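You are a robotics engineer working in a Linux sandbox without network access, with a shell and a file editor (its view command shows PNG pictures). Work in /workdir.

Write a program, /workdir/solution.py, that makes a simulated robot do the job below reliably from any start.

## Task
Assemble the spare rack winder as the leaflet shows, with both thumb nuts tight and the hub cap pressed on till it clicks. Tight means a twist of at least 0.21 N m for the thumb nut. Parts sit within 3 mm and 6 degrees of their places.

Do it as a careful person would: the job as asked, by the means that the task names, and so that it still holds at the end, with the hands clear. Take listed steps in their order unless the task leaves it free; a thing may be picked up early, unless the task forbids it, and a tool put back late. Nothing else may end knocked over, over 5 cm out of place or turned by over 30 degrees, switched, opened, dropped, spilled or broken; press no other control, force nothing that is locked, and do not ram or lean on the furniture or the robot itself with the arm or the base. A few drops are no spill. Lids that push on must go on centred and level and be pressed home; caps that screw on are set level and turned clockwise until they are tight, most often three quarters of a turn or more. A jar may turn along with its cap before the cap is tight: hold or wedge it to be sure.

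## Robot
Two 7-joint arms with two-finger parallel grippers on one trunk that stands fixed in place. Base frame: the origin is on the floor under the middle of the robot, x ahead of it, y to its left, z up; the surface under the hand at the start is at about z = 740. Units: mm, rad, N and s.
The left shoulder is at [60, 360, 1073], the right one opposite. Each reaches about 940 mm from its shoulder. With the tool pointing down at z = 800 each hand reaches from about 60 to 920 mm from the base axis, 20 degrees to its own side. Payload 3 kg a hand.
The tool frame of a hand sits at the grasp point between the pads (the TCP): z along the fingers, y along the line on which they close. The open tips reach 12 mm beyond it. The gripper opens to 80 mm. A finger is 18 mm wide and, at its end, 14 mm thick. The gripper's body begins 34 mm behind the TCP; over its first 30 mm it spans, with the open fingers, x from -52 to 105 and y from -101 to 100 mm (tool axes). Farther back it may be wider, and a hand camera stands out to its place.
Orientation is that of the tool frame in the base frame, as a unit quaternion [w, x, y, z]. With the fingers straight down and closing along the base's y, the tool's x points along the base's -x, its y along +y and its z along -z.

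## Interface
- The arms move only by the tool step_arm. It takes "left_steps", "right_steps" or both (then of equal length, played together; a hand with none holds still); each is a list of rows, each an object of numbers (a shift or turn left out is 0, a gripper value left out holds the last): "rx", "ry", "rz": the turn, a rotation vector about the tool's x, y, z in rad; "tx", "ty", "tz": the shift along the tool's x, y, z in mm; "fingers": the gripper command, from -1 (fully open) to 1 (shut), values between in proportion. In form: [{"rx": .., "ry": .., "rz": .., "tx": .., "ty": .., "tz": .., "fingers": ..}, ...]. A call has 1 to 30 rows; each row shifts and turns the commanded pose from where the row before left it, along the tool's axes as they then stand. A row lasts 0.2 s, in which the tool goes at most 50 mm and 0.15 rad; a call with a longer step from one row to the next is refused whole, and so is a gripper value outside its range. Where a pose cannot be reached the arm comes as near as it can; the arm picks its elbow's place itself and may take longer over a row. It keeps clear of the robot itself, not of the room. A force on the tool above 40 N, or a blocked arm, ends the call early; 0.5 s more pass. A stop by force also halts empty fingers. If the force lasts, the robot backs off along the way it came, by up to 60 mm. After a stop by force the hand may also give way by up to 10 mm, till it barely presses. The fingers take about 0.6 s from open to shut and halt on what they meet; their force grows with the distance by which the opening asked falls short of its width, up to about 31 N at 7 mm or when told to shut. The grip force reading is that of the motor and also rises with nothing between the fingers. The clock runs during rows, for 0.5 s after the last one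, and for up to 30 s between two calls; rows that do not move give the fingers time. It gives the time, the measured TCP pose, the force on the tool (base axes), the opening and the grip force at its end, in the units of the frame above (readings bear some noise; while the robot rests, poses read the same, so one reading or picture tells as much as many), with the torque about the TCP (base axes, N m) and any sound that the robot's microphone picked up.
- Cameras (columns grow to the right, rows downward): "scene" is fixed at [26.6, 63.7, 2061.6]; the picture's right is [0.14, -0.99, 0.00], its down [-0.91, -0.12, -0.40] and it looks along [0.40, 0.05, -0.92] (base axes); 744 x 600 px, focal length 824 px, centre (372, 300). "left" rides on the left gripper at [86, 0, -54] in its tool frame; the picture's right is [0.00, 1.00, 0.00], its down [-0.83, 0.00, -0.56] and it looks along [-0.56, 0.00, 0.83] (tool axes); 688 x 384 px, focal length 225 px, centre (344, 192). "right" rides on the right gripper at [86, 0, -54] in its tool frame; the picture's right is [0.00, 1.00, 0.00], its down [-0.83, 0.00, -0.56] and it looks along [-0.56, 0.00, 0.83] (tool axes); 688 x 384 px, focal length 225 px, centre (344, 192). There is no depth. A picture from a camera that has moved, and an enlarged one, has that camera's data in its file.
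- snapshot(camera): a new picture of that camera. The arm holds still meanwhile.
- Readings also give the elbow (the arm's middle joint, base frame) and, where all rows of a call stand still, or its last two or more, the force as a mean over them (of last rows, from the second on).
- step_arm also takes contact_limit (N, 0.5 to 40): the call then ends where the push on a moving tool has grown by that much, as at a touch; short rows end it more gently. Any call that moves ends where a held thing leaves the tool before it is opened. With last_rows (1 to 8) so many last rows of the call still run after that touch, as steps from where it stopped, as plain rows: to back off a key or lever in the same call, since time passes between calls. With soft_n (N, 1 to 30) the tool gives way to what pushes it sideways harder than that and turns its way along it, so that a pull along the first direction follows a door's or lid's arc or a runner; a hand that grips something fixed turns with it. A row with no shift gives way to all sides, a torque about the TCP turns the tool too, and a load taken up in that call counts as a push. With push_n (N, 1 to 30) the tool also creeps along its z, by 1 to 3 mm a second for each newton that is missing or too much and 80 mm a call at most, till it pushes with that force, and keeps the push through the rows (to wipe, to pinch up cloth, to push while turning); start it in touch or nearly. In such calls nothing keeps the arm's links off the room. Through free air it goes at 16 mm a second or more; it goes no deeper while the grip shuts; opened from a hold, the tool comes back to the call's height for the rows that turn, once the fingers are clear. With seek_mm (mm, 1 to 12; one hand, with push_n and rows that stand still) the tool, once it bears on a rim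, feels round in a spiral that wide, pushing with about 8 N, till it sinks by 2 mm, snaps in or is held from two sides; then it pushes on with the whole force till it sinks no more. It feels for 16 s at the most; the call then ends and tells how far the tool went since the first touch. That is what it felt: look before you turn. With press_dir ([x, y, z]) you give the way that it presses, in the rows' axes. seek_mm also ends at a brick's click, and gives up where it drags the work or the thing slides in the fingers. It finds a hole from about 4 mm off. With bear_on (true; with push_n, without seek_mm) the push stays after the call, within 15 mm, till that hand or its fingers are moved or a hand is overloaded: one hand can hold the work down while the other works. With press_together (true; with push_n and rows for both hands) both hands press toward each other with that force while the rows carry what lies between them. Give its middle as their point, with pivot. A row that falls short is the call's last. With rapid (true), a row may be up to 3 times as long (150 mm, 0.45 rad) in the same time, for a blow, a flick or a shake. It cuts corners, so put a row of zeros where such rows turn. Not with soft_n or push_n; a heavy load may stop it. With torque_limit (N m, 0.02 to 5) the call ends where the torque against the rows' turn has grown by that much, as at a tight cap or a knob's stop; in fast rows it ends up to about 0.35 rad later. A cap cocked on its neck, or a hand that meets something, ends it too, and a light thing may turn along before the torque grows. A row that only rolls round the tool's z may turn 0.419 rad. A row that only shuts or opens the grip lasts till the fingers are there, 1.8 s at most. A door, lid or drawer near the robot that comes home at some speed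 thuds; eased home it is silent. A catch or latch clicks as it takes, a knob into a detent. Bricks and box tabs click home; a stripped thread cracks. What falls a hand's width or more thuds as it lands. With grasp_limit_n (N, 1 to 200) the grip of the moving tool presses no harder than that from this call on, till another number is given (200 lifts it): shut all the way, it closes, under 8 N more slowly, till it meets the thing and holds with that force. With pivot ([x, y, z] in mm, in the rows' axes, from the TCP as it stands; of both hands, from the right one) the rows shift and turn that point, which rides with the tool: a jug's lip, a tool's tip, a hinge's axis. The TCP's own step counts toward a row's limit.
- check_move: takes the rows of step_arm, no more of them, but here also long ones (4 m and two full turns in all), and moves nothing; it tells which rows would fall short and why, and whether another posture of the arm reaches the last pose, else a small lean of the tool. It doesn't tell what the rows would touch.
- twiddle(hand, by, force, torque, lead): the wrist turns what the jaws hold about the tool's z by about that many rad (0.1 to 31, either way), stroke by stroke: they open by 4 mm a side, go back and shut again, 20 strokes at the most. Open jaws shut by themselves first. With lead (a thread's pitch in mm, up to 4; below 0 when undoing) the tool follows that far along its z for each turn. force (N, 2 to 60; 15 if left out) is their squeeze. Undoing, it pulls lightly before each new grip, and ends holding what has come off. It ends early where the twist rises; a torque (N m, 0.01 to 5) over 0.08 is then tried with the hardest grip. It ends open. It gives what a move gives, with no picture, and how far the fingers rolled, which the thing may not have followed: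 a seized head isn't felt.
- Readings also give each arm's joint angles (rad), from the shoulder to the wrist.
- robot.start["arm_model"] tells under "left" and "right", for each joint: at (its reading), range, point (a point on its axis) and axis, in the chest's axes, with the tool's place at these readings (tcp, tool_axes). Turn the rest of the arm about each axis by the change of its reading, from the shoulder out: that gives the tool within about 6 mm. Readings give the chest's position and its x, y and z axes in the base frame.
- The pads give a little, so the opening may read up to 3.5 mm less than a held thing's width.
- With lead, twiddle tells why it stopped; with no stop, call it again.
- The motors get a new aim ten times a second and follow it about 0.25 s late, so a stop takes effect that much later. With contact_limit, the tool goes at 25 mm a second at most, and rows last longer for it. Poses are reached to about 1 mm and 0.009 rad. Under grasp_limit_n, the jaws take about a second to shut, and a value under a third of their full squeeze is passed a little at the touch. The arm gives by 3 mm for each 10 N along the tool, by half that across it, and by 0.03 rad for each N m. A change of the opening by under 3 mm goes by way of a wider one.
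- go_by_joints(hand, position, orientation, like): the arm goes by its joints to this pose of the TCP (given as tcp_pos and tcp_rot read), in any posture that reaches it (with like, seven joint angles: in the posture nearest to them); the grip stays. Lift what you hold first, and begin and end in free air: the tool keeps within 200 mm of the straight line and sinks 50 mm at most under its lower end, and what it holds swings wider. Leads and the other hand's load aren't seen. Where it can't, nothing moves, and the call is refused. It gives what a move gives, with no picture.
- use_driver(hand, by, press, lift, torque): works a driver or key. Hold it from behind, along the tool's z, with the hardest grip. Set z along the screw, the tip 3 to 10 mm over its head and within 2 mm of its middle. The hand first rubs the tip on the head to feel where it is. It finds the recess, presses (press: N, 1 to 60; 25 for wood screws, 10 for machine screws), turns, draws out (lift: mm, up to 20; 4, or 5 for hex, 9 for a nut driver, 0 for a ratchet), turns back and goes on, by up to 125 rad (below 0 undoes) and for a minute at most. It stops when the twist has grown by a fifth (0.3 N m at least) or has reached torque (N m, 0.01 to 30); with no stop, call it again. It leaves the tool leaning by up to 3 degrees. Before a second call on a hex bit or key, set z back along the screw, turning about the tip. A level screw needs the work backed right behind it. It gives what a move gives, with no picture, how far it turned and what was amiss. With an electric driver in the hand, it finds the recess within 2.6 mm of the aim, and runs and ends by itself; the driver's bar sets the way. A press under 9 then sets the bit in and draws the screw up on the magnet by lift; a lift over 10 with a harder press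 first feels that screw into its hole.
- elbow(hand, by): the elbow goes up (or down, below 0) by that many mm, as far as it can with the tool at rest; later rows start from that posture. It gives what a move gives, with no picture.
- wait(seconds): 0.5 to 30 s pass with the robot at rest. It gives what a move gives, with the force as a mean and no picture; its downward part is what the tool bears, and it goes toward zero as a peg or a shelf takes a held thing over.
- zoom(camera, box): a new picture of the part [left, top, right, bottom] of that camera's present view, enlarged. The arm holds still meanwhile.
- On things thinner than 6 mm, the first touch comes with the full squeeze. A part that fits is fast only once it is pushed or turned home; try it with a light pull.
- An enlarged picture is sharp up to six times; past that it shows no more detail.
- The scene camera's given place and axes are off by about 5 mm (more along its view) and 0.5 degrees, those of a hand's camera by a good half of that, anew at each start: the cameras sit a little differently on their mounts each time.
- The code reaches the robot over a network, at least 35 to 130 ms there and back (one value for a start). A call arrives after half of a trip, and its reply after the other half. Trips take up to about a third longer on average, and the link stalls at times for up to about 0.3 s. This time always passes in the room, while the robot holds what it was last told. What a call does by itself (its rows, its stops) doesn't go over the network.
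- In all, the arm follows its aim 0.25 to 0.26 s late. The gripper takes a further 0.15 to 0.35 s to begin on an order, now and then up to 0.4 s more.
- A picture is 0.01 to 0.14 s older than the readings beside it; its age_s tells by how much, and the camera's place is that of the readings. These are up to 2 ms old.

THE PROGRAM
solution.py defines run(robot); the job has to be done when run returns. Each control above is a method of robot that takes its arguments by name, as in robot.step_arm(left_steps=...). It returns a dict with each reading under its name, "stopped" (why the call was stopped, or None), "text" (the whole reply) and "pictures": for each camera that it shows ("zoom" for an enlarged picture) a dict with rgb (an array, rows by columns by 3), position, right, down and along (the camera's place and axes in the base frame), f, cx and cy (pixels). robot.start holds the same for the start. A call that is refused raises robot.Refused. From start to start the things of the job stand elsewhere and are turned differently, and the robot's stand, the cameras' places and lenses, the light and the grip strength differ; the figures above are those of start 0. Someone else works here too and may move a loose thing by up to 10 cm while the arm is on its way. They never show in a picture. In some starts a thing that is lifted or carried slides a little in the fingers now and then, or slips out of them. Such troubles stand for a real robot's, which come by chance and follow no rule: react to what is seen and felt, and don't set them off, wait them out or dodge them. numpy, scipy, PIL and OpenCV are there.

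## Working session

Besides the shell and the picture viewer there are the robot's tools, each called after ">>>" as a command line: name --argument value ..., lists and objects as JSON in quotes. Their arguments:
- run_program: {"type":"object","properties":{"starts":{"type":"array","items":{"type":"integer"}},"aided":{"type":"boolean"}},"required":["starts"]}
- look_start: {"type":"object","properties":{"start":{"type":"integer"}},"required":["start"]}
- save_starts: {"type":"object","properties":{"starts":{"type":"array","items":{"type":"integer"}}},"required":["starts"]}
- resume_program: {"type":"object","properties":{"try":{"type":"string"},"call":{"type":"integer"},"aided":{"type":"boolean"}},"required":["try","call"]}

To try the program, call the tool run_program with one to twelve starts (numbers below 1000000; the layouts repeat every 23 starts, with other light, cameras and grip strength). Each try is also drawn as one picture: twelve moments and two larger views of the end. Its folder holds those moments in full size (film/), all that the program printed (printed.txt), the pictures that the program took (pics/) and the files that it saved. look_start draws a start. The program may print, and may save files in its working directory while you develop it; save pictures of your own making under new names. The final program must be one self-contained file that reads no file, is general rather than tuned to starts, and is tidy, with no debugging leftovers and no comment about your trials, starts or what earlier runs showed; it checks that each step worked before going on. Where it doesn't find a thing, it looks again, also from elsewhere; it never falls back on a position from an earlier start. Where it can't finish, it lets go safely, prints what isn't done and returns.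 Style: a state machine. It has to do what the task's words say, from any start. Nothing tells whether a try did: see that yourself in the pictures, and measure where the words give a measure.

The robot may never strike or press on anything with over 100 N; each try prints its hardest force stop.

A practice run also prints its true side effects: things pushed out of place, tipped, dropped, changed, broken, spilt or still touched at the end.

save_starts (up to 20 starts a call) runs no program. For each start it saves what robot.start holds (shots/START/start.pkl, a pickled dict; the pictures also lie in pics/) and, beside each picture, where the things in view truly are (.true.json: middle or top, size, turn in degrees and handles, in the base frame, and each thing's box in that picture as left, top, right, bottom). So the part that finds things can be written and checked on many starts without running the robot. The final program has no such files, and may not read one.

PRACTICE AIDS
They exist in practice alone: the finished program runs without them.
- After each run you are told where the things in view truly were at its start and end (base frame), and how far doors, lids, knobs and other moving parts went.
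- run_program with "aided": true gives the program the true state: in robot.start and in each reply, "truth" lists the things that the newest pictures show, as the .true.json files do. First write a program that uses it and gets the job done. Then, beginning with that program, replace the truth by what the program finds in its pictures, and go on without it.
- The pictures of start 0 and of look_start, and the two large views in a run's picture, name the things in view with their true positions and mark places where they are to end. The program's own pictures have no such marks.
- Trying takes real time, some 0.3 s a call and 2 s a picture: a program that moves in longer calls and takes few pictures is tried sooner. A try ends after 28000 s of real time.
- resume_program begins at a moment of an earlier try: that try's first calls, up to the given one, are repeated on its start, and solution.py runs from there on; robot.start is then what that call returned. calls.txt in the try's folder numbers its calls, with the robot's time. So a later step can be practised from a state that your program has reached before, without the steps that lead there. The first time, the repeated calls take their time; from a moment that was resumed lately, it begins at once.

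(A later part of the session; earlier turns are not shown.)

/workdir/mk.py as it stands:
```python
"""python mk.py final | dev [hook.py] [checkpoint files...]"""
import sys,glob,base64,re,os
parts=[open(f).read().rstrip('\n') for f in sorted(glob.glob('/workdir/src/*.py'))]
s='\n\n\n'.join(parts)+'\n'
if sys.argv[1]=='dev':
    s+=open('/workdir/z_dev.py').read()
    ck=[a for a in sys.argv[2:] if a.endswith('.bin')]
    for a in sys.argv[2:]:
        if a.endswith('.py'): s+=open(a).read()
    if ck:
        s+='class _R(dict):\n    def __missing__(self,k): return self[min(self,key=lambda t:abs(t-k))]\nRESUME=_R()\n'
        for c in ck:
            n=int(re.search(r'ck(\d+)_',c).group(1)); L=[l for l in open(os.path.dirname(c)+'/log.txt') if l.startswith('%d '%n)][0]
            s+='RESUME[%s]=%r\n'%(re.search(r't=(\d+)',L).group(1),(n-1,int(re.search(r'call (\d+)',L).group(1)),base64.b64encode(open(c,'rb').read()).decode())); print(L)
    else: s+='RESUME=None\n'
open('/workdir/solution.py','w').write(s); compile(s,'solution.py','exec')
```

```bash
cd /workdir && cat src/d_find.py src/e_kinds.py src/f_chart.py
```

```text
# --------------------------------------------------------------------------
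# Maps of the bench, made from several views
# --------------------------------------------------------------------------

CELL = 2.0
MAP_CORNER, MAP_SIZE = np.array([250.0, -700.0]), (400, 700)
BOARD_TOP = TABLE + 9


def cells(points):
    """Row and column of the map cells under the points."""
    index = ((points[..., :2] - MAP_CORNER) / CELL).astype(int)
    return np.clip(index[..., 0], 0, MAP_SIZE[0] - 1), np.clip(index[..., 1], 0, MAP_SIZE[1] - 1)


def cell_middles(rows, columns):
    return MAP_CORNER + CELL * (np.stack([rows, columns], -1) + 0.5)


def out_of_reach():
    middles = cell_middles(*np.indices(MAP_SIZE))
    return np.hypot(middles[..., 0] - 60, np.abs(middles[..., 1]) - 360) > 915


def disc(radius):
    reach = int(radius / CELL + 0.5)
    return cv2.getStructuringElement(cv2.MORPH_ELLIPSE, (2 * reach + 1, 2 * reach + 1))


def level_to_picture(view, z):
    """The homography from map (column, row) at a height to a view's pixel indices."""
    x0, y0 = MAP_CORNER + CELL / 2
    level = np.array([[0, CELL, x0], [CELL, 0, y0], [0, 0, z], [0, 0, 1]])
    lens = np.array([[view.f, 0, view.middle[0] - 0.5], [0, view.f, view.middle[1] - 0.5], [0, 0, 1]])
    return lens @ inverse(view.pose)[:3] @ level


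def on_level(view, label, z):
    """A view's labels as they fall on the map at a height."""
    return cv2.warpPerspective(label, level_to_picture(view, z), MAP_SIZE[::-1], borderValue=UNSEEN,
                               flags=cv2.INTER_NEAREST | cv2.WARP_INVERSE_MAP)


class Scan:
    """What views show of the bench. Space is free where one sees the bare bench through it."""

    def __init__(self, views):
        self.views = views
        boards = self.find_boards()
        self.floor = np.where(cv2.dilate(boards, disc(6)) > 0, BOARD_TOP, TABLE).astype(np.float32)
        rims = cv2.morphologyEx(boards, cv2.MORPH_GRADIENT, disc(10)) > 0
        self.labels = [self.label(view, np.where(rims, EDGE, boards).astype(np.uint8)) for view in views]
        self.heights, self.bare = self.carve()
        covered = np.uint8(~self.bare)
        wide = cv2.morphologyEx(covered, cv2.MORPH_OPEN, np.ones((int(84 / CELL) | 1,) * 2))
        self.furniture = (cv2.dilate(wide, disc(8)) & cv2.dilate(covered, disc(2))) > 0
        self.fringe = cv2.dilate(wide, disc(16)) > 0
        self.slices = np.array([self.slice(TABLE + z) for z in (7, 13, 19)])

    @staticmethod
    def label(view, surface):
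        """The view's materials. Those of the bench count only in wide patches where the surface has them."""
        label = view.materials().copy()
        due = cv2.warpPerspective(surface, level_to_picture(view, BOARD_TOP), tuple(view.size), flags=cv2.INTER_NEAREST)
        bare = np.uint8((label <= GREEN) & ((label == due) | (due == EDGE)))
        _, patch, stats, _ = cv2.connectedComponentsWithStats(cv2.erode(bare, np.ones((5, 5))))
        wide = np.uint8((patch > 0) & (stats[patch, cv2.CC_STAT_AREA] > 500))
        label[(label <= GREEN) & (cv2.dilate(wide, np.ones((3, 3))) == 0)] = EDGE
        return label

    def slice(self, z):
        return np.array([on_level(view, label, z) for view, label in zip(self.views, self.labels)])

    def find_boards(self):
        """A map of the bench's material: wood, or that of a parts board."""
        votes = np.array([on_level(view, view.materials(), BOARD_TOP) for view in self.views])
        boards = np.zeros(MAP_SIZE, np.uint8)
        for material in (BEIGE, GREEN):
            mask = np.uint8((votes == material).sum(0) > 0.6 * (votes != UNSEEN).sum(0))
            outlines = cv2.findContours(cv2.morphologyEx(mask, cv2.MORPH_OPEN, disc(5)),
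                                        cv2.RETR_EXTERNAL, cv2.CHAIN_APPROX_SIMPLE)[0]
            outline = max(outlines, key=cv2.contourArea, default=None)
            if outline is not None and cv2.contourArea(outline) * CELL ** 2 > 120 ** 2:
                cv2.fillConvexPoly(boards, np.int32(cv2.boxPoints(cv2.minAreaRect(outline)).round()), material)
        return boards

    def carve(self):
        """The height of each cell, and whether it is bare. What is too tall to see over is taken to lean back."""
        heights = np.full(MAP_SIZE, np.nan, np.float32)
        for z in TABLE + np.r_[4:64:6, 64:240:12]:
            labels = self.slice(z)
            free = (labels <= GREEN).any(0) & (z > self.floor)
            heights[free & np.isnan(heights)] = z
        heights[np.isnan(heights)] = z
        bare = heights < self.floor + 6
        rows = np.arange(MAP_SIZE[0])[:, None]
        front = np.maximum.accumulate(np.where(bare, rows, -1), 0)
        leaning = np.minimum(heights, TABLE + 15 + 1.5 * CELL * (rows - front))
        heights = np.where(bare | (front < 0), self.floor, np.where(heights > TABLE + 70, leaning, heights))
        return cv2.medianBlur(heights.astype(np.float32), 3), bare

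    def share(self, materials):
        """Per cell, the share of the views that see one of the materials just above the bench."""
        hits = np.isin(self.slices, materials).sum(1)
        seen = (self.slices != UNSEEN).sum(1)
        return np.where(seen >= 2, hits / np.maximum(seen, 1), 0).max(0).astype(np.float32)


def footprint(shape, where, margin=0):
    mask = np.zeros(MAP_SIZE, np.uint8)
    for solid in shape.solids:
        cv2.fillConvexPoly(mask, cv2.convexHull(np.int32(np.column_stack(cells(apply(where, solid.corners))[::-1]))), 1)
    return cv2.dilate(mask, disc(margin)) > 0
# --------------------------------------------------------------------------
# Recognition
# --------------------------------------------------------------------------

def resting(tilts, sides=(0,), step=30):
    """Rotations of a part that leans by the tilts toward some sides of its own, at all headings."""
    return [turn(EZ, yaw) @ turn(EY, tilt) @ turn(EZ, -side)
            for tilt in tilts for side in sides for yaw in np.arange(0, 360, step)]


class Kind:
    """A sort of part: its shape and colours, and groups of ways it may lie, likeliest first.

    A toothed part also has a plain shape, for pictures too coarse to show its teeth.
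    """

    def __init__(self, name, shape, colours, rests=None, reversible=False, teeth=0, plain=None, span=10):
        self.name, self.shape, self.colours = name, shape, colours
        self.round, self.reversible = rests is None, reversible
        self.teeth, self.plain, self.span = teeth, plain or shape, span
        overturned = [] if reversible else resting((120, 150)) + [turn(EY, 180)]
        self.rests = rests or [[np.eye(4)], resting((25, 55, 90)) + overturned]


METAL = (GREY, DARK)
K_PLATE = Kind("wall plate", PLATE, (STEEL, DARK), [resting([0], step=6)], span=30)
K_COVER = Kind("cover plate", COVER, METAL, [resting([0], step=6)], span=30)
K_CRANK = Kind("crank handle", CRANK, METAL, [resting([90], (90, -90), 10), resting([0], step=10)], span=45)
K_LARGE = Kind("large gear", LARGE_GEAR, (GOLD,), teeth=44,
               plain=Shape([rod(34.3, 0, 8), rod(12, 8, 18)], bore(4.3, 18)))
K_DRUM = Kind("wire drum", DRUM, METAL, reversible=True)
K_RATCHET = Kind("ratchet wheel", RATCHET, METAL, teeth=12, plain=Shape([rod(14.7, 0, 10), rod(7.9, 10, 26)], bore(4.4, 26)))
K_SLEEVE = Kind("spacer sleeve", SLEEVE, METAL, reversible=True)
K_SMALL = Kind("small gear", SMALL_GEAR, (GOLD,), reversible=True, teeth=14, plain=Shape([rod(12.2, 0, 20)], bore(4.4, 20)))
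K_NUT = Kind("thumb nut", NUT, (GOLD,))
K_PAWL = Kind("pawl", PAWL, (RED,), [resting([0], step=20), resting([90], (80, -80, 180), 20) + resting([180, 150], step=20)])
K_CAP = Kind("hub cap", CAP, (BLUE, OTHER))
SEARCH_ORDER = [K_PLATE, K_COVER, K_LARGE, K_DRUM, K_PAWL, K_CAP, K_NUT, K_SMALL, K_RATCHET, K_SLEEVE, K_CRANK]


def colour_match(kind, where, views):
    """The share of the kind's colours inside its silhouette, less that in a band round it."""
    counts = np.zeros((2, 2))
    for view in views:
        label, mask = view.materials(), view.silhouette([(kind.plain, where)])
        x, y, w, h = cv2.boundingRect(mask)
        band = int(np.clip(4 * view.scale(where[:3, 3]), 4, 24))
        crop = np.s_[max(y - band, 0):y + h + band, max(x - band, 0):x + w + band]
        label, mask = label[crop], mask[crop]
        near, far = (cv2.dilate(mask, np.ones((2 * r + 1,) * 2)) for r in (band // 3, band))
        for row, part in zip(counts, (mask > 0, far > near)):
            row += np.isin(label[part], kind.colours).sum(), (label[part] != UNSEEN).sum()
    inside, around = counts[:, 0] / (counts[:, 1] + 20)
    return inside - around


class Thing:
    """A part at a pose. Its likeness is about 0.4 by chance and above 1 for a clear sighting."""

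    def __init__(self, kind, where, likeness=0.0, examined=False):
        self.kind, self.where, self.likeness, self.examined = kind, where, likeness, examined

    @property
    def centre(self):
        return apply(self.where, self.kind.shape.centre)

    @property
    def corners(self):
        return apply(self.where, self.kind.shape.corners)

    @property
    def body(self):
        return self.kind.plain, self.where


def judge(kind, where, views):
    return Thing(kind, where, agreement(kind.plain, where, views) + 0.5 * colour_match(kind, where, views))


def likeliest(things):
    return max(things, key=lambda thing: thing.likeness)


def search(kind, rotations, spot, views, span, count):
    """The few poses of the kind near a spot on the bench that best match the edges there."""
    step = 2.5 if span < 20 else 5
    across = np.arange(-span, span + 1, step)
    shifts = lattice(across, across, np.arange(TABLE, BOARD_TOP + 10, 1.8 * step) - spot[2])
    found = []
    for rotation in rotations:
        centre, lowest = apply(rotation, kind.shape.centre), apply(rotation, kind.shape.corners)[:, 2].min()
        start = shift(*(spot[:2] - centre[:2]), spot[2] - lowest) @ rotation
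        found.append(best_shift(kind.plain, start, views, shifts, 0.55 * step))
    return best_of(found, count)


def spots(kind, scan, taken):
    """Places where the kind's colours gather, densest first."""
    share = scan.share(kind.colours) ** 2 * ~taken * np.where(scan.fringe, 0.6, 1)
    size = np.ptp(kind.shape.corners, axis=0)
    blur = (0.2 * size[0] if size[0] > 150 else 0.3 * size[1]) / CELL
    density = cv2.GaussianBlur(share, (0, 0), blur)
    rows, columns = np.nonzero((density == ndimage.maximum_filter(density, int(3 * blur) | 1)) & (density > 0.15))
    found = []
    for k in np.argsort(-density[rows, columns]):
        spot = np.append(cell_middles(rows[k], columns[k]), scan.floor[rows[k], columns[k]])
        if all(np.linalg.norm(spot - other) > 1.3 * kind.span for other in found):
            found.append(spot)
    return found[:10]


def nearest_views(views, point, count):
    seeing = [view for view in views if view.shows(point + lattice((-12, 12), (-12, 12), [10]), 6).sum() >= 3]
    return sorted(seeing, key=lambda view: np.linalg.norm(view.eye - point))[:count]


def sightings(kind, rotations, scan, taken):
    """The best match of the kind at each of its spots."""
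    for spot in spots(kind, scan, taken):
        views = nearest_views(scan.views, spot, 4)
        if len(views) >= 2:
            starts = search(kind, rotations, spot, views[:3], kind.span, 2 if kind.round else 4)
            yield likeliest(judge(kind, fit(kind.plain, w, views, (5, 4, 3, 2, 2, 1.5)), views) for w in starts)


def recognise(wanted, scan, taken):
    """Finds the wanted kinds (a list with repeats) outside the taken cells."""
    wanted, found, doubtful = list(wanted), [], []

    def accept(thing):
        nonlocal taken
        if thing.kind in wanted and not taken[cells(thing.centre)]:
            wanted.remove(thing.kind)
            found.append(thing)
            taken = taken | footprint(*thing.body, 5)

    for group in (0, 1):
        for kind in [kind for kind in SEARCH_ORDER if kind in wanted]:
            for thing in sightings(kind, kind.rests[group], scan, taken) if group < len(kind.rests) else ():
                accept(thing) if thing.likeness > {K_NUT: 1.1, K_CRANK: 0.7}.get(kind, 0.85) else doubtful.append(thing)
                if kind not in wanted:
                    break
    for thing in sorted(doubtful, key=lambda thing: -thing.likeness):
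        if thing.likeness > 0.6:
            accept(thing)
    return found


def sharpen(kind, where, views, **limits):
    """Fits a nearly right pose closely, with the teeth in step where there are any."""
    if kind.teeth:
        spins = np.linspace(0, 360 / kind.teeth, 8, endpoint=False)
        where = max((where @ turn(EZ, a) for a in spins), key=lambda w: agreement(kind.shape, w, views, 2))
    return fit(kind.shape, where, views, (1.2, 1, 0.7, 0.5, 0.4), **limits)


def appraise(kind, where, views):
    """The thing with its likeness by the exact shape, for enlarged views."""
    return Thing(kind, where, agreement(kind.shape, where, views, 1.5) + 0.5 * colour_match(kind, where, views))


def evidence(kind, where, views):
    """Likeness with a bonus for a pose that accounts for more edges."""
    length = sum(trace(kind.shape, where, view)[3].sum() for view in views)
    return appraise(kind, where, views).likeness + 0.3 * np.log(length + 1)


def refine(kind, starts, views):
    """The best close fit from the starts, tried again from round it lest it has caught on a shadow."""
    def best(poses):
        return max((sharpen(kind, where, views) for where in poses), key=lambda where: evidence(kind, where, views))

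    where = best(starts)
    nudges = np.vstack([np.eye(6)[2:5], -np.eye(6)[2:5]]) * [0, 0, 3.5, 0.09, 0.09, 0]
    pivot = apply(where, kind.shape.centre)
    where = best([where] + [fit(kind.plain, moved(where, nudge, pivot), views, (2, 2, 1.5)) for nudge in nudges])
    return appraise(kind, where, views)


def examine(kind, guess, floor, views):
    """The likeliest pose of the kind where close views show something like the guess."""
    spot = np.append(guess.centre[:2], floor)
    starts = [guess.where] if guess.kind is kind else []
    for rotations in kind.rests:
        starts += search(kind, rotations, spot, views, 7.5, min(5, len(rotations)))
    things = [judge(kind, fit(kind.plain, where, views, (4, 3, 3, 2, 2, 1.2)), views) for where in starts]
    things.sort(key=lambda thing: -thing.likeness)
    return refine(kind, [thing.where for thing in things[:5]], views)
# --------------------------------------------------------------------------
# What is in the hand's way
# --------------------------------------------------------------------------

def slab(outline, half_width, spacing):
    """Points round an outline in x and z that is drawn out to both sides along y."""
    outline = np.array(outline, float)
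    rim = [point for a, b in zip(outline, np.roll(outline, -1, 0))
           for point in np.linspace(a, b, int(np.ceil(np.linalg.norm(b - a) / spacing)), endpoint=False)]
    across = np.linspace(-half_width, half_width, int(np.ceil(2 * half_width / spacing)) + 1)
    return np.array([(x, y, z) for x, z in rim for y in across])


FINGER_POINTS = slab([(0, 12), (14, 12), (15, -10), (27, -27), (27, -34), (12, -34), (8, -12), (0, -10)], 9, 5)
HAND_POINTS = np.vstack(
    [slab([(19, -34), (25, -42), (31, -55), (31, -100), (-31, -100), (-31, -55), (-25, -42), (-19, -34)], 101, 10.2),
     slab([(-52, -36), (-28, -36), (-28, -80), (-52, -80)], 14, 10),
     slab([(88, -43), (105, -68), (85, -82), (35, -112), (28, -100), (68, -56)], 15, 10)]
    + [at_height(circle(52, count=18), z) for z in range(-100, -271, -17)])
WRIST_POINTS = 62 * unit(lattice((-2, -1, 0, 1, 2), (-2, -1, 0, 1, 2), [-1]))

# Margins in mm: beside and under the fingers, then beside and under the rest of the hand.
TIGHT, EASY, WIDE = (2, 1.5, 5, 4), (5, 2, 14, 10), (14, 15, 14, 15)


def finger_points(opening):
    one = FINGER_POINTS[:, [1, 0, 2]] + (0, opening / 2, 0)
    return np.vstack([one, one * (1, -1, 1)])


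def carried(tools, points):
    """Where points of the tool frame are for each of some tool poses."""
    return points @ tools[..., :3, :3].swapaxes(-1, -2) + tools[..., None, :3, 3]


def raised(tools, heights):
    out = np.array(tools)
    out[..., 2, 3] += heights
    return out


def stamp(heights, solid, where):
    """Raises the map to the upper surface of a solid."""
    rows, columns = cells(apply(where, solid.corners))
    patch = np.s_[rows.min():rows.max() + 1, columns.min():columns.max() + 1]
    normals = solid.planes[:, :3] @ where[:3, :3].T
    slope = np.where(np.abs(normals[:, 2]) < 1e-6, 1e-6, normals[:, 2])
    outside = cell_middles(*np.mgrid[patch]) @ normals[:, :2].T + solid.planes[:, 3] - normals @ where[:3, 3]
    levels = -outside / slope
    top, bottom = levels[..., slope > 0].min(-1), levels[..., slope < 0].max(-1)
    heights[patch] = np.where(top >= bottom, np.maximum(heights[patch], top), heights[patch])


class Chart:
    """The height of everything on the bench. From a pose that clears it, the way straight up is free."""

    def __init__(self, ground, bodies):
        self.heights = ground.copy()
        for shape, where in bodies:
            for solid in shape.solids:
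                stamp(self.heights, solid, where)
        self.grown = {margin: cv2.dilate(self.heights, disc(margin)) for margin in (2, 5, 14)}

    def overlap(self, points, margin):
        return (self.grown[margin][cells(points)] - points[..., 2]).max(-1)

    def under_fingers(self, tools, fingers, margins):
        return self.overlap(carried(tools, fingers), margins[0]) + margins[1]

    def under_hand(self, arm, tools, margins):
        hand = np.concatenate([carried(tools, HAND_POINTS), arm.wrist(tools)[..., None, :] + WRIST_POINTS], -2)
        return self.overlap(hand, margins[2]) + margins[3]

    def lift(self, arm, tools, fingers, margins):
        """How far each tool pose must rise to keep the margins; `fingers` are points of the tool frame."""
        return np.maximum(self.under_fingers(tools, fingers, margins), self.under_hand(arm, tools, margins))

    def crowding(self, arm, tools, fingers):
        """A cost for tool poses that leave less room than is easy."""
        return np.clip(self.lift(arm, tools, fingers, EASY), 0, 15)

    def hides(self, point, radius, eyes):
        """For each eye, by how much things outside the radius stand above its line of sight to the point."""
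        lines = point + np.linspace(0.05, 0.7, 50)[:, None] * (eyes - point)[:, None]
        beyond = np.linalg.norm((lines - point)[..., :2], axis=-1) > radius
        return np.maximum((self.grown[2][cells(lines)] - lines[..., 2]) * beyond, 0).max(1)


class Bench:
    """What is known of the bench: unnamed things as heights, the loose parts, and the winder so far."""

    def __init__(self):
        self.ground = np.full(MAP_SIZE, TABLE + 110, np.float32)
        self.floor = self.bare = self.plate = None
        self.loose = []
        self.mounted = {}  # step: the part's pose on the wall plate

    def winder(self, without=None):
        parts = [(step.kind.plain, self.plate @ where) for step, where in self.mounted.items() if step is not without]
        return [] if self.plate is None else [(PLATE, self.plate)] + parts

    def bodies(self, without=None):
        return self.winder(without) + [thing.body for thing in self.loose if thing is not without]

    def chart(self, without=None):
        return Chart(self.ground, self.bodies(without))

    def adopt(self, scan):
        """Takes the scan's heights, but for where the known bodies account for them."""
        self.ground, self.floor, self.bare = scan.heights.copy(), scan.floor, scan.bare
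        for shape, where in self.bodies():
            self.clear(shape, where, 25 if shape is PLATE else 10)

    def clear(self, shape, where, margin):
        patch = footprint(shape, where, margin)
        self.ground[patch] = self.floor[patch]

    def free_spots(self, arms):
        """Places that both arms reach, with level bench all round and far from its edge, best first."""
        top = ndimage.binary_fill_holes(self.bare)
        level = cv2.morphologyEx(self.floor, cv2.MORPH_GRADIENT, disc(2)) == 0
        free = top & level & (self.chart().heights <= self.floor + 1)
        rows, columns = (index[::10, ::10].ravel() for index in np.indices(MAP_SIZE))
        room, inland = (CELL * ndimage.distance_transform_edt(np.pad(mask, 1))[rows + 1, columns + 1] for mask in (free, top))
        spots = np.column_stack([cell_middles(rows, columns), self.floor[rows, columns]])
        hands = np.array([hand_down(spot + 20 * EZ) for spot in spots])
        stretch = np.max([arm.stretch(hands) for arm in arms], 0)
        cost = np.maximum(stretch - 620, 0) + 3 * np.maximum(75 - room, 0) + np.maximum(150 - inland, 0) + 0.05 * stretch
        cost[room < 35] = np.inf
        return [spots[k] for k in np.argsort(cost)[:12:4] if cost[k] < np.inf]
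```

```bash
cd /workdir && cat src/g_arm.py src/h_plan.py src/i_pose.py
```

```text
# --------------------------------------------------------------------------
# The arms
# --------------------------------------------------------------------------

class Trouble(Exception):
    """Something did not go as planned."""


class Stuck(Trouble):
    """An arm did not get where it was sent."""


class Link:
    """The robot, with its latest readings."""

    def __init__(self, robot):
        self.robot, self.now = robot, robot.start

    def call(self, control, **arguments):
        try:
            reply = getattr(self.robot, control)(**arguments)
        except self.robot.Refused as refusal:
            raise Trouble(f"{control} was refused: {refusal}") from refusal
        if "left_tcp_pos" in reply:
            self.now = reply
        return reply


PAUSE = {"tx": 0.0}
FULLY_OPEN = 80.0


def fingers_row(opening):
    return {"fingers": float(np.clip(1 - 2 * opening / FULLY_OPEN, -1, 1))}


def rows_through(poses, stride, sweep=0.14):
    """Rows of at most stride (mm) and sweep (rad) through the poses; a repeated pose makes a pause."""
    rows = []
    for here, there in zip(poses, poses[1:]):
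        way, spin = (there - here)[:3, 3], to_rotvec(inverse(here) @ there)
        count = int(np.ceil(max(1, np.linalg.norm(way) / stride, np.linalg.norm(spin) / sweep)))
        for k in range(count):
            step = way @ here[:3, :3] @ from_rotvec(spin * k / count)
            rows.append(dict(zip(("tx", "ty", "tz", "rx", "ry", "rz"), (np.r_[step, spin] / count).tolist())))
    return rows


def dot(a, b):
    return (a * b).sum(-1)


def tilt_of(axes):
    return np.degrees(np.arccos(np.clip(axes[..., 2], -1, 1)))


class Arm:
    """One arm and its camera. `load` has the points of what it carries, in the tool frame."""

    def __init__(self, link, name):
        self.link, self.name = link, name
        self.side = 1 if name == "left" else -1
        self.shoulder = np.array([60.0, 360 * self.side, 1073])
        self.rest = hand_down((380, 520 * self.side, 1020))
        self.posture = self.read("joint angles").tolist()
        self.camera = Camera(link.now["pictures"][name], self.tool)
        self.load = np.zeros((0, 3))

    def read(self, reading):
        return np.array(self.link.now[f"{self.name}_{reading}"], float)

    @property
    def tool(self):
        return pose(self.read("tcp_pos"), Rotation.from_quat(np.roll(self.read("tcp_rot"), -1)).as_matrix())

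    @property
    def opening(self):
        return float(self.read("opening"))

    # Reach, for any array of tool poses

    def wrist_offset(self, tools):
        """The point on the tool's axis beside the wrist, and the direction from there to the wrist."""
        z = tools[..., :3, 2]
        root = tools[..., :3, 3] - 215 * z
        back = unit((self.shoulder - root) * (1, 1, 0))
        return root, back - (z - EZ) * (dot(z, back) / (1 - z[..., 2] + 1e-9))[..., None]

    def wrist(self, tools):
        root, back = self.wrist_offset(tools)
        return root + 88 * back

    def stretch(self, tools):
        return np.linalg.norm(self.wrist(tools) - self.shoulder, axis=-1)

    def twist(self, tools):
        """About how far the last joint is from the middle of its range."""
        back = self.wrist_offset(tools)[1]
        return wrap(np.degrees(np.arctan2(dot(back, tools[..., :3, 1]), dot(back, tools[..., :3, 0]))) + 45 * self.side)

    def strain(self, tools):
        """A cost for awkward poses, infinite for those out of reach."""
        stretch, twist, tilt = self.stretch(tools), np.abs(self.twist(tools)), tilt_of(-tools[..., :3, 2])
        cost = 0.4 * np.maximum(np.abs(stretch - 480) - 190, 0) + 0.25 * np.maximum(twist - 100, 0) + 0.15 * tilt
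        return np.where((stretch > 708) | (stretch < 220) | (twist > 150) | (tilt > 65), np.inf, cost)

    def can_follow(self, poses):
        """Asks the robot whether it can go through the poses from where it is."""
        keep = np.unique(np.linspace(0, len(poses) - 1, 30).round().astype(int))
        rows = rows_through([self.tool] + [poses[k] for k in keep], np.inf, np.inf)
        try:
            return "every row is in reach" in self.link.call("check_move", **{f"{self.name}_steps": rows})
        except Trouble:
            return False

    # Paths

    def blend(self, start, goal, stride, sweep):
        """Poses on a straight line between two poses that keep the last joint within its range."""
        twists = self.twist(np.array([start, goal]))
        spin = np.abs(twists[1] - twists[0]) + 2 * angle_between(start[:3, 2], goal[:3, 2])
        count = int(max(np.linalg.norm((goal - start)[:3, 3]) / stride, np.radians(spin) / sweep)) + 2
        poses = []
        for between, twist in zip(np.linspace(start, goal, count), np.linspace(*twists, count)):
            tilted = pose(between[:3, 3]) @ swing(-EZ, unit(between[:3, 2])) @ hand_down((0, 0, 0))
            poses.append(tilted @ turn(EZ, self.twist(tilted) - twist))
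        return np.array(poses)

    def outline(self, *openings):
        return np.vstack([self.load] + [finger_points(opening) for opening in openings])

    def above(self, tool, chart, opening, least=0.0):
        """The pose straight over a tool pose from which the hand and its load may travel."""
        return raised(tool, max(least, chart.lift(self, tool, self.outline(opening), WIDE)))

    def route(self, start, goal, chart, opening):
        """The poses of a level way high over everything between two poses."""
        points = self.outline(self.opening, (self.opening + opening) / 2, opening)
        fine = self.blend(start, goal, 20, 0.1)
        low = TABLE + 70 - carried(fine, points)[..., 2].min(-1)
        cruise = (fine[:, 2, 3] + np.maximum(chart.lift(self, fine, points, WIDE), low)).max()
        poses = self.blend(start, goal, 40, 0.125)
        poses[:, 2, 3] = np.linspace(max(start[2, 3], cruise), max(goal[2, 3], cruise), len(poses))
        return list(poses)

    # Motion

    def play(self, rows, **options):
        """Runs rows and tells whether a limit among the options ended them early."""
        for first in range(0, len(rows), 30):
            reply = self.link.call("step_arm", **{f"{self.name}_steps": rows[first:first + 30]}, **options)
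            if reply["stopped"]:
                if not options:
                    raise Trouble(f"the {self.name} arm was stopped: {reply['stopped']}")
                return True
        return False

    def go(self, goal, stride=20, **options):
        return self.play(rows_through([self.tool, goal], stride) + [PAUSE], **options)

    def rise(self, height):
        if height > 1:
            self.go(raised(self.tool, height), stride=15)

    def lower(self, depth, limit):
        """Goes straight down, and tells whether a touch of that many newtons stopped it."""
        return depth > 0.5 and self.go(raised(self.tool, -depth), stride=5, contact_limit=limit)

    def travel(self, goal, chart, opening=None):
        """Goes up, across and down to a pose, setting the fingers on the way if an opening is given."""
        start = self.tool
        way = self.route(start, goal, chart, self.opening if opening is None else opening)
        rows = rows_through([start, way[0]], 25) + [PAUSE] if way[0][2, 3] > start[2, 3] + 1 else []
        across = rows_through(way, 48, 0.145)
        if opening is not None:
            across[0].update(fingers_row(opening))
        down = [PAUSE] + rows_through([way[-1], goal], 25) if way[-1][2, 3] > goal[2, 3] + 1 else []
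        self.play(rows + across + down + [PAUSE] * 2)
        if self.is_off(goal):
            self.go(goal)
        if self.is_off(goal):
            raise Stuck(f"the {self.name} arm fell short")

    def is_off(self, goal):
        return np.linalg.norm((goal - self.tool)[:3, 3]) > 8 or turn_between(goal, self.tool) > 4

    def settle(self, goal):
        """Closes in on a near pose. The arm answers to whole millimetres and half degrees."""
        for _ in range(4):
            tool = self.tool
            error, askew = (goal - tool)[:3, 3], turn_between(goal, tool) > 0.6
            error[np.abs(error) < (0.62, 0.62, 1.2)] = 0
            if not (askew or error.any()):
                return
            self.go(pose(tool[:3, 3] + error.round(), (goal if askew else tool)[:3, :3]))
        if self.is_off(goal):
            raise Stuck(f"the {self.name} arm fell short")

    def grip(self, opening):
        self.play([fingers_row(opening)])

    def seek(self):
        """Feels round for the post with the held part bearing on its tip."""
        down = -EZ @ self.tool[:3, :3]
        self.play([PAUSE] * 3, push_n=6, seek_mm=4, press_dir=down.round(4).tolist())

    def park(self, chart):
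        if self.is_off(self.rest):
            self.travel(self.rest, chart, FULLY_OPEN)

    def unwind(self):
        """Returns by the joints to the resting pose, in the posture that the arm began with."""
        self.rise(980 - self.tool[2, 3])
        quaternion = np.roll(Rotation.from_matrix(self.rest[:3, :3]).as_quat(), 1)
        self.link.call("go_by_joints", hand=self.name, position=self.rest[:3, 3].tolist(),
                       orientation=quaternion.tolist(), like=self.posture)

    # Sight

    def snapshot(self):
        picture = self.link.call("snapshot", camera=self.name)["pictures"][self.name]
        return View(picture, self.camera, self.tool, hand_parts(self.tool, self.opening))

    def look(self, shape, where, margin, others=()):
        """An enlarged view of a shape with a margin (mm) round it, among other bodies that may hide it."""
        eye = self.tool @ self.camera.mount
        points = apply(where, shape.sample)
        local = apply(inverse(eye), (points[:, None] + margin * np.vstack([np.eye(3), -np.eye(3)])).reshape(-1, 3))
        uv = self.camera.middle + self.camera.f * local[:, :2] / np.maximum(local[:, 2:], 20)
        low = np.clip(uv.min(0), 0, 2 * self.camera.middle - 30)
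        high = np.clip(uv.max(0), low + 30, 2 * self.camera.middle)
        picture = self.link.call("zoom", camera=self.name, box=np.r_[low, high].astype(int).tolist())["pictures"]["zoom"]
        before = [(other, at) for other, at in others
                  if other.hides(apply(inverse(at), points), apply(inverse(at), eye[:3, 3])).any()]
        return View(picture, self.camera, self.tool, hand_parts(self.tool, self.opening) + before)

    def viewpoint(self, point, radius, chart, slant, earlier=(), apart=35):
        """The best pose to see a point from, at about a slant and at an angle apart from the earlier views."""
        tools = []
        for yaw, pitch, lean in itertools.product(range(0, 360, 15), (0, -15), (15, 25, 35, 45, 52)):
            hand = hand_down((0, 0, 0), yaw, pitch)
            eye = point + 170 * (EZ - np.tan(np.radians(lean)) * turn(EZ, yaw)[:3, 0])
            tools.append(pose(eye - apply(hand, self.camera.mount[:3, 3])) @ hand)
        lift = np.maximum(chart.lift(self, np.array(tools), self.outline(FULLY_OPEN), WIDE), 0)
        tools = raised(tools, lift)
        eyes = (tools @ self.camera.mount)[:, :3, 3]
        lines = unit(eyes - point)
        cost = self.strain(tools) + 0.2 * lift + 0.5 * np.abs(tilt_of(lines) - slant)
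        cost += chart.hides(point, radius, eyes) + 0.04 * np.abs(self.twist(tools) - self.twist(self.tool))
        for view in earlier:
            cost += 2 * np.maximum(apart - np.degrees(np.arccos(np.minimum(lines @ unit(view.eye - point), 1))), 0)
        if cost.min() == np.inf:
            raise Trouble(f"the {self.name} arm finds no place to look from")
        return tools[cost.argmin()]
# --------------------------------------------------------------------------
# The leaflet, and the planning of grasps
# --------------------------------------------------------------------------

class Step:
    """A part goes over a post to a height on the wall plate, turned to a spin where that matters.

    Its gates are the heights of the tips that its bores must pass on the way down.
    """

    def __init__(self, kind, post, seat, spin=None, gates=None):
        self.kind, self.post, self.spin = kind, post, spin
        x, y, _, tip = POSTS.get(post, (0, 0, 0, 0))
        self.place, self.gates = shift(x, y, seat) @ turn(EZ, spin or 0), gates or [tip]
        self.seat = seat

    def __str__(self):
        return f"{self.kind.name} on the {self.post}"

    def offset(self, plate, where):
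        """How far to the side of its place a part is."""
        return np.linalg.norm((where - plate @ self.place)[:2, 3])


PAWL_STEP, CRANK_STEP = Step(K_PAWL, "pin", 8, spin=160), Step(K_CRANK, "shaft", 63.3, spin=40)
CAP_STEP = Step(K_CAP, "shaft", 94)
# A step that comes up a second time is checked again: later work may have turned the part.
AGENDA = [Step(K_RATCHET, "shaft", 8), PAWL_STEP, Step(K_DRUM, "axle", 8), Step(K_DRUM, "axle", 22),
          Step(K_LARGE, "axle", 36), Step(K_SMALL, "shaft", 34),
          Step(K_SLEEVE, "left stud", 8), Step(K_SLEEVE, "right stud", 8), PAWL_STEP,
          Step(K_COVER, "sleeves", 55.3, spin=0, gates=[104, 76.5]),
          Step(K_NUT, "left stud", 63.3), Step(K_NUT, "right stud", 63.3), CRANK_STEP, CAP_STEP, CRANK_STEP, PAWL_STEP]
THREAD_START = 71.0

class Hold:
    """A way to hold a part: across a width, on a stretch (span) of the z axis of a frame on the part.

    The point `at` on that line lies `depth` beyond the TCP. The fingers must stay off the solids to `avoid`.
    A square hold closes along the frame's y, any other from all round.
    """

    def __init__(self, width, span, at, depth, avoid=(), frame=np.eye(4), square=False, most_lean=180, cost=0):
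        self.width, self.span, self.at, self.depth, self.avoid = width, span, at, depth, avoid
        self.frame, self.square, self.most_lean, self.cost = frame, square, most_lean, cost
        self.point = apply(frame, at * EZ)


HOLDS = {
    K_RATCHET: [Hold(15.8, (10, 26), 19, 5, avoid=[0]), Hold(30, (0, 10), 6, 8, cost=40)],
    K_PAWL: [Hold(13.9, (0, 20), 14, 8, avoid=[1]),
             Hold(19.8, (-3, 20), 2, 8, frame=shift(z=10) @ turn(EY, 90) @ turn(EZ, 90), square=True, cost=60)],
    K_DRUM: [Hold(54, (0, 14), 7, 7)],
    K_LARGE: [Hold(24, (8, 18), 14.5, 7.5, avoid=[0]), Hold(70, (0, 8), 5, 9, cost=50)],
    K_SMALL: [Hold(24.5, (0, 20), 12, 6)],
    K_SLEEVE: [Hold(17.8, (0, 47), 38, 5)],
    K_COVER: [Hold(44, (0, 8), 4, 6, frame=shift(x), square=True, most_lean=31, cost=abs(x) / 5) for x in (0, -10, 10)],
    K_NUT: [Hold(27, (5, 15), 10.5, 7)],
    K_CRANK: [Hold(20, (0, 30), 24, 7, square=True, most_lean=19),
              Hold(18, (36, 68), 52, 4, avoid=[1], frame=shift(80), cost=25),
              Hold(20, (0, 30), 12, 4, avoid=[1], cost=35),
              Hold(8, (20, 66), 43, 7, avoid=[0, 2], frame=shift(z=26) @ turn(EY, 90) @ turn(EZ, 90), square=True, cost=20)],
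    K_CAP: [Hold(20.8, (0, 13), 7.5, 8)],
}
RELEASE_GAP = 5

# `held` is the part's pose in the tool frame.
Grasp = namedtuple("Grasp", "cost arm tool opening hold lean held")
# Where the tool lets go, and the step that this serves, or None on the bench.
Placing = namedtuple("Placing", "cost tool step spin")


def turns(axis, angles):
    return np.array([turn(axis, angle) for angle in angles])


def approaches(frame, hold):
    """Tool poses from above for a hold on the z of a frame, with their leans from that axis and their slides."""
    spins = (0, 180) if hold.square else heading(frame[2]) + np.arange(0, 360, 15)
    leans = [lean for lean in range(-174, 181, 6) if abs(lean) <= hold.most_lean]
    slides = (0, 2) if frame[2, 2] > 0.98 else (-9, -4, 0, 2, 4, 6, 8, 10)
    tools = (frame @ np.array([shift(z=hold.at + slide) for slide in slides])[:, None, None] @ turns(EZ, spins)[:, None]
             @ turns(EY, 180 + np.array(leans)) @ shift(z=-hold.depth)).reshape(-1, 4, 4)
    keep = (tilt_of(-tools[:, :3, 2]) < 52) & (np.abs(tools[:, 2, 1]) < 0.3)
    slides, _, leans = lattice(slides, spins, leans)[keep].T
    return tools[keep], leans, slides


def purchase(hold, tools):
    """The length of the hold's line that lies well within the pads, for tool poses in the hold's frame."""
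    line = np.arange(hold.span[0] + 0.25, hold.span[1], 0.5)[:, None] * EZ
    x, _, z = np.moveaxis((line - tools[:, None, :3, 3]) @ tools[:, :3, :3], -1, 0)
    return 0.5 * ((np.abs(x) < 7.8) & (z > -9) & (z < 10.8)).sum(-1)


def fouls(kind, where, hold, tool, opening):
    """Whether the fingers would meet another portion of the part, coming down or closing."""
    coming = [apply(raised(tool, height), finger_points(opening)) for height in (0, 7, 14)]
    points = apply(inverse(where), np.vstack(coming + [apply(tool, finger_points(hold.width))]))
    solids = [kind.plain.solids[k] for k in hold.avoid]
    return any((points @ solid.planes[:, :3].T + solid.planes[:, 3]).max(1).min() < 1.2 for solid in solids)


def grasps(arms, thing, chart, around, shunned=()):
    """The grasps on a thing, cheapest first; `around` is the chart without it.

    Shunned are (arm, tool pose) pairs that went wrong.
    """
    kind, found = thing.kind, []
    flips = [np.eye(4)] + [about(kind.shape.centre, turn(EX, 180))] * kind.reversible
    for arm, flip, hold, gap in itertools.product(arms, flips, HOLDS[kind], (8, 4.5)):
        where, opening = thing.where @ flip, min(hold.width + 2 * gap, FULLY_OPEN)
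        if kind.reversible and where[2, 2] < -0.5:
            continue
        frame, fingers = where @ hold.frame, finger_points(opening)
        tools, leans, slides = approaches(frame, hold)
        keep = arm.strain(tools) < np.inf
        tools, leans, slides = tools[keep], leans[keep], slides[keep]
        lift = np.maximum(np.maximum(around.under_fingers(tools, fingers, TIGHT), chart.under_hand(arm, tools, TIGHT)), 0)
        tools = raised(tools, lift)
        length = purchase(hold, inverse(frame) @ tools)
        cost = (hold.cost + 4 * (8 - gap) + 0.5 * np.abs(leans) * (not hold.square or frame[2, 2] > 0.5)
                + 0.7 * np.abs(slides) + lift + 4 * np.maximum(9 - length, 0) + 50 * np.abs(tools[:, 2, 1])
                + arm.strain(tools) + around.crowding(arm, tools, fingers))
        for k in np.flatnonzero((length >= 4) & (cost < np.inf)):
            if not (hold.avoid and fouls(kind, where, hold, tools[k], opening)):
                failures = sum(other is arm and turn_between(tool, tools[k]) < 25 for other, tool in shunned)
                found.append(Grasp(cost[k] + 50 * failures, arm, tools[k], opening, hold, leans[k], inverse(tools[k]) @ where))
    return sorted(found, key=by_cost)


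def by_cost(option):
    return option[0]


def release_opening(hold):
    return min(hold.width + 2 * RELEASE_GAP, FULLY_OPEN)


def mountings(grasp, step, plate, chart):
    """Ways to put the grasped part on its post. It is let go as low as the hand can come."""
    arm, kind, fingers = grasp.arm, step.kind, finger_points(release_opening(grasp.hold))
    if kind is K_CAP and abs(grasp.lean) > 19:
        return []
    spins = np.arange(-165, 181, 15) if kind.round or kind is K_CRANK else np.zeros(1)
    tools = plate @ step.place @ turns(EZ, spins) @ inverse(grasp.held)
    strain = np.maximum(arm.strain(tools), arm.strain(raised(tools, step.gates[0] + 25 - step.seat)))
    spins, tools, strain = (values[strain < np.inf] for values in (spins, tools, strain))
    least = {K_NUT: THREAD_START - 1.5 - step.seat}.get(kind, 0)
    most = {K_NUT: least + 2, K_CAP: 0}.get(kind, step.gates[-1] - 8 - step.seat)
    lift = np.maximum(chart.lift(arm, tools, fingers, TIGHT), least)
    easy = np.clip(chart.lift(arm, tools, fingers, EASY), lift, np.minimum(lift + 8, most))
    tools = raised(tools, easy)
    cost = strain + 0.25 * easy + 2 * chart.crowding(arm, tools, fingers)
    cost += 0.03 * np.abs(arm.twist(tools) - arm.twist(grasp.tool))
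    if kind is K_CRANK:
        cost += 0.1 * np.abs(spins) + 25 * (spins != 0)
    return [Placing(cost[k], tools[k], step, spins[k]) for k in np.flatnonzero(lift <= most)]


def set_downs(grasp, kind, spots, chart):
    """Ways to put the grasped part on free spots of the bench: upright if it can be, else on its side."""
    arm, fingers, found = grasp.arm, finger_points(release_opening(grasp.hold)), []
    hands = np.array([hand_down((0, 0, 0), yaw, pitch) for yaw in range(0, 360, 30) for pitch in range(-60, 61, 6)])
    parts = hands @ grasp.held
    tilt = tilt_of(parts[:, :3, 2])
    if kind.reversible:
        tilt = np.minimum(tilt, 180 - tilt)
    unrest = np.minimum(2 * tilt, 90 + np.abs(tilt - 90))
    foot = carried(parts, kind.shape.centre[None])[:, 0]
    foot[:, 2] = carried(parts, kind.shape.corners)[..., 2].min(-1)
    for spot in spots:
        tools = hands.copy()
        tools[:, :3, 3] = spot - foot
        blocked = chart.overlap(carried(tools @ grasp.held, kind.shape.sample), 14) > 1
        lift = np.maximum(chart.lift(arm, tools, fingers, TIGHT), 0) + 100 * blocked
        tools = raised(tools, lift)
        cost = unrest + 5 * lift + arm.strain(tools) + chart.crowding(arm, tools, fingers)
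        cost += 0.03 * np.abs(arm.twist(tools) - arm.twist(grasp.tool))
        found += [Placing(cost[k], tools[k], None, 0) for k in np.flatnonzero((cost < np.inf) & (lift < 15))]
    return found


def distinct(options, sector):
    """The cheapest grasp for each arm, hold, lean and sector of the last joint."""
    groups = {}
    for grasp in options:
        groups.setdefault((grasp.arm, grasp.hold, grasp.lean, (grasp.arm.twist(grasp.tool) + 180) // sector), grasp)
    return list(groups.values())


def plans(options, step, bench, arms):
    """(cost, grasp, placing), cheapest first: straight onto the post, or to the bench for a better grasp."""
    chart, detour = bench.chart(), 80
    found = sorted(((grasp.cost + placing.cost, grasp, placing)
                    for grasp in distinct(options, 60 if step.kind.round else 10)[:400]
                    for placing in mountings(grasp, step, bench.plate, chart)), key=by_cost)
    while found and found[0][0] < options[0].cost + detour:
        yield found.pop(0)
    spots = bench.free_spots(arms)[:1]
    found += [(grasp.cost + placing.cost + detour, grasp, placing) for grasp in distinct(options, 120)[:60]
              for placing in sorted(set_downs(grasp, step.kind, spots, chart), key=by_cost)[:4]]
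    yield from sorted(found, key=by_cost)
# --------------------------------------------------------------------------
# Following known things by sight
# --------------------------------------------------------------------------

def lying_flat(where):
    return shift(*where[:2, 3], TABLE) @ turn(EZ, heading(where[:3, 0]))


def straightened(thing):
    """The thing, set exactly on end if it is seen nearly so."""
    axis = thing.where[:3, 2]
    end = EZ * np.sign(axis[2])
    where = about(thing.centre, swing(axis, end)) @ thing.where if angle_between(axis, end) < 6 else thing.where
    return Thing(thing.kind, where, thing.likeness, examined=True)


def follow_plate(where, views, span=5):
    """The wall plate's pose, sought within a span (mm) of where it was, and how well the views agree."""
    across = np.linspace(-span, span, 2 * int(span ** 0.65) + 1)
    blur = (across[1] - across[0]) / 2
    starts = [best_shift(PLATE, where @ turn(EZ, a), views, lattice(across, across, [0]), blur)
              for a in np.arange(-(span // 12), span // 12 + 1) * 4]
    starts = [where] + best_of(starts, 3)
    fits = [fit(PLATE, start, views, (2 * blur, 2, 2, 1.5, 1, 0.7, 0.5), FLAT) for start in starts]
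    return max(((agreement(PLATE, where, views), where) for where in fits), key=by_cost)[::-1]


def follow_loose(thing, view):
    """A thing on the bench as one more view shows it."""
    freedom = FLAT[:, :2] if thing.kind.round else FLAT
    where = fit(thing.kind.plain, thing.where, [view], (3, 2.5, 2, 1.5, 1), freedom)
    return judge(thing.kind, where, [view])


def follow_held(kind, grasp, view):
    """The held part. It may have slid between the pads, turned about their line or rolled about its own."""
    hold, views, closing = grasp.hold, [view], view.tool[:3, 1]
    guess = view.tool @ grasp.held
    across = unit(np.cross(closing, apply(guess, hold.point) - view.eye))
    deeper, slides = np.cross(across, closing), np.arange(-12, 12.5, 0.75)[:, None] * across

    def own_axis(where):
        return (where @ hold.frame)[:3, 2]

    def settled(start):
        axes = np.column_stack([closing, own_axis(start), np.cross(closing, own_axis(start))])
        limits = dict(freedom=block_diag(view.tool[:3, :3], axes), pivot=apply(start, hold.point),
                      doubt=np.array([4, 0.5, 4, 0.1, 0.05, 0.015]))
        return sharpen(kind, fit(kind.plain, start, views, (2, 1.5, 1.5, 1), **limits), views, **limits)

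    def merit(where):
        slid = np.linalg.norm(apply(where, hold.point) - apply(guess, hold.point))
        turned = angle_between(where[:3, 2], guess[:3, 2])
        return agreement(kind.shape, where, views, 1.5) - 0.003 * slid - 0.001 * turned

    where, passes = guess, [(kind.plain, closing, 32), (kind.shape, closing, 20)]
    if kind in (K_PAWL, K_CRANK):
        passes.insert(0, (kind.plain, own_axis(guess), 88))
    for shape, axis, most in passes:
        tries = [pose(depth * deeper) @ about(apply(where, hold.point), turn(axis, angle)) @ where
                 for depth in (-8, -4, 0, 4, 8) for angle in range(-most, most + 1, 4)]
        starts = best_of([best_shift(shape, start, views, slides, 0.5) for start in tries], 6)
        where = max(map(settled, [where] + starts), key=merit)
    return appraise(kind, where, views)


def follow_mounted(step, plate, views):
    """The step's part at whatever height and spin it has on its post."""
    kind, place = step.kind, plate @ step.place
    spins = np.arange(0, 360, 5) if kind in (K_PAWL, K_CRANK) else [0]
    rises = np.arange(0, step.gates[0] - step.seat, 1.0)[:, None] * EZ
    starts = [best_shift(kind.plain, place @ turn(EZ, a), views, rises, 1.5 if len(spins) > 1 else 0.7) for a in spins]
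    starts = [place] + best_of(starts, 3)
    limits = dict(doubt=np.array([0.05, 0.05, 5, 0.002, 0.002, 0.2]))
    fits = [sharpen(kind, fit(kind.plain, start, views, (2.5, 2, 1.5), pivot=start[:3, 3], **limits), views,
                    pivot=start[:3, 3], **limits) for start in starts]
    return likeliest(appraise(kind, where, views) for where in fits)
```

```bash
cd /workdir && export OMP_NUM_THREADS=1 && python mk.py dev
```

```text
(no output)
```

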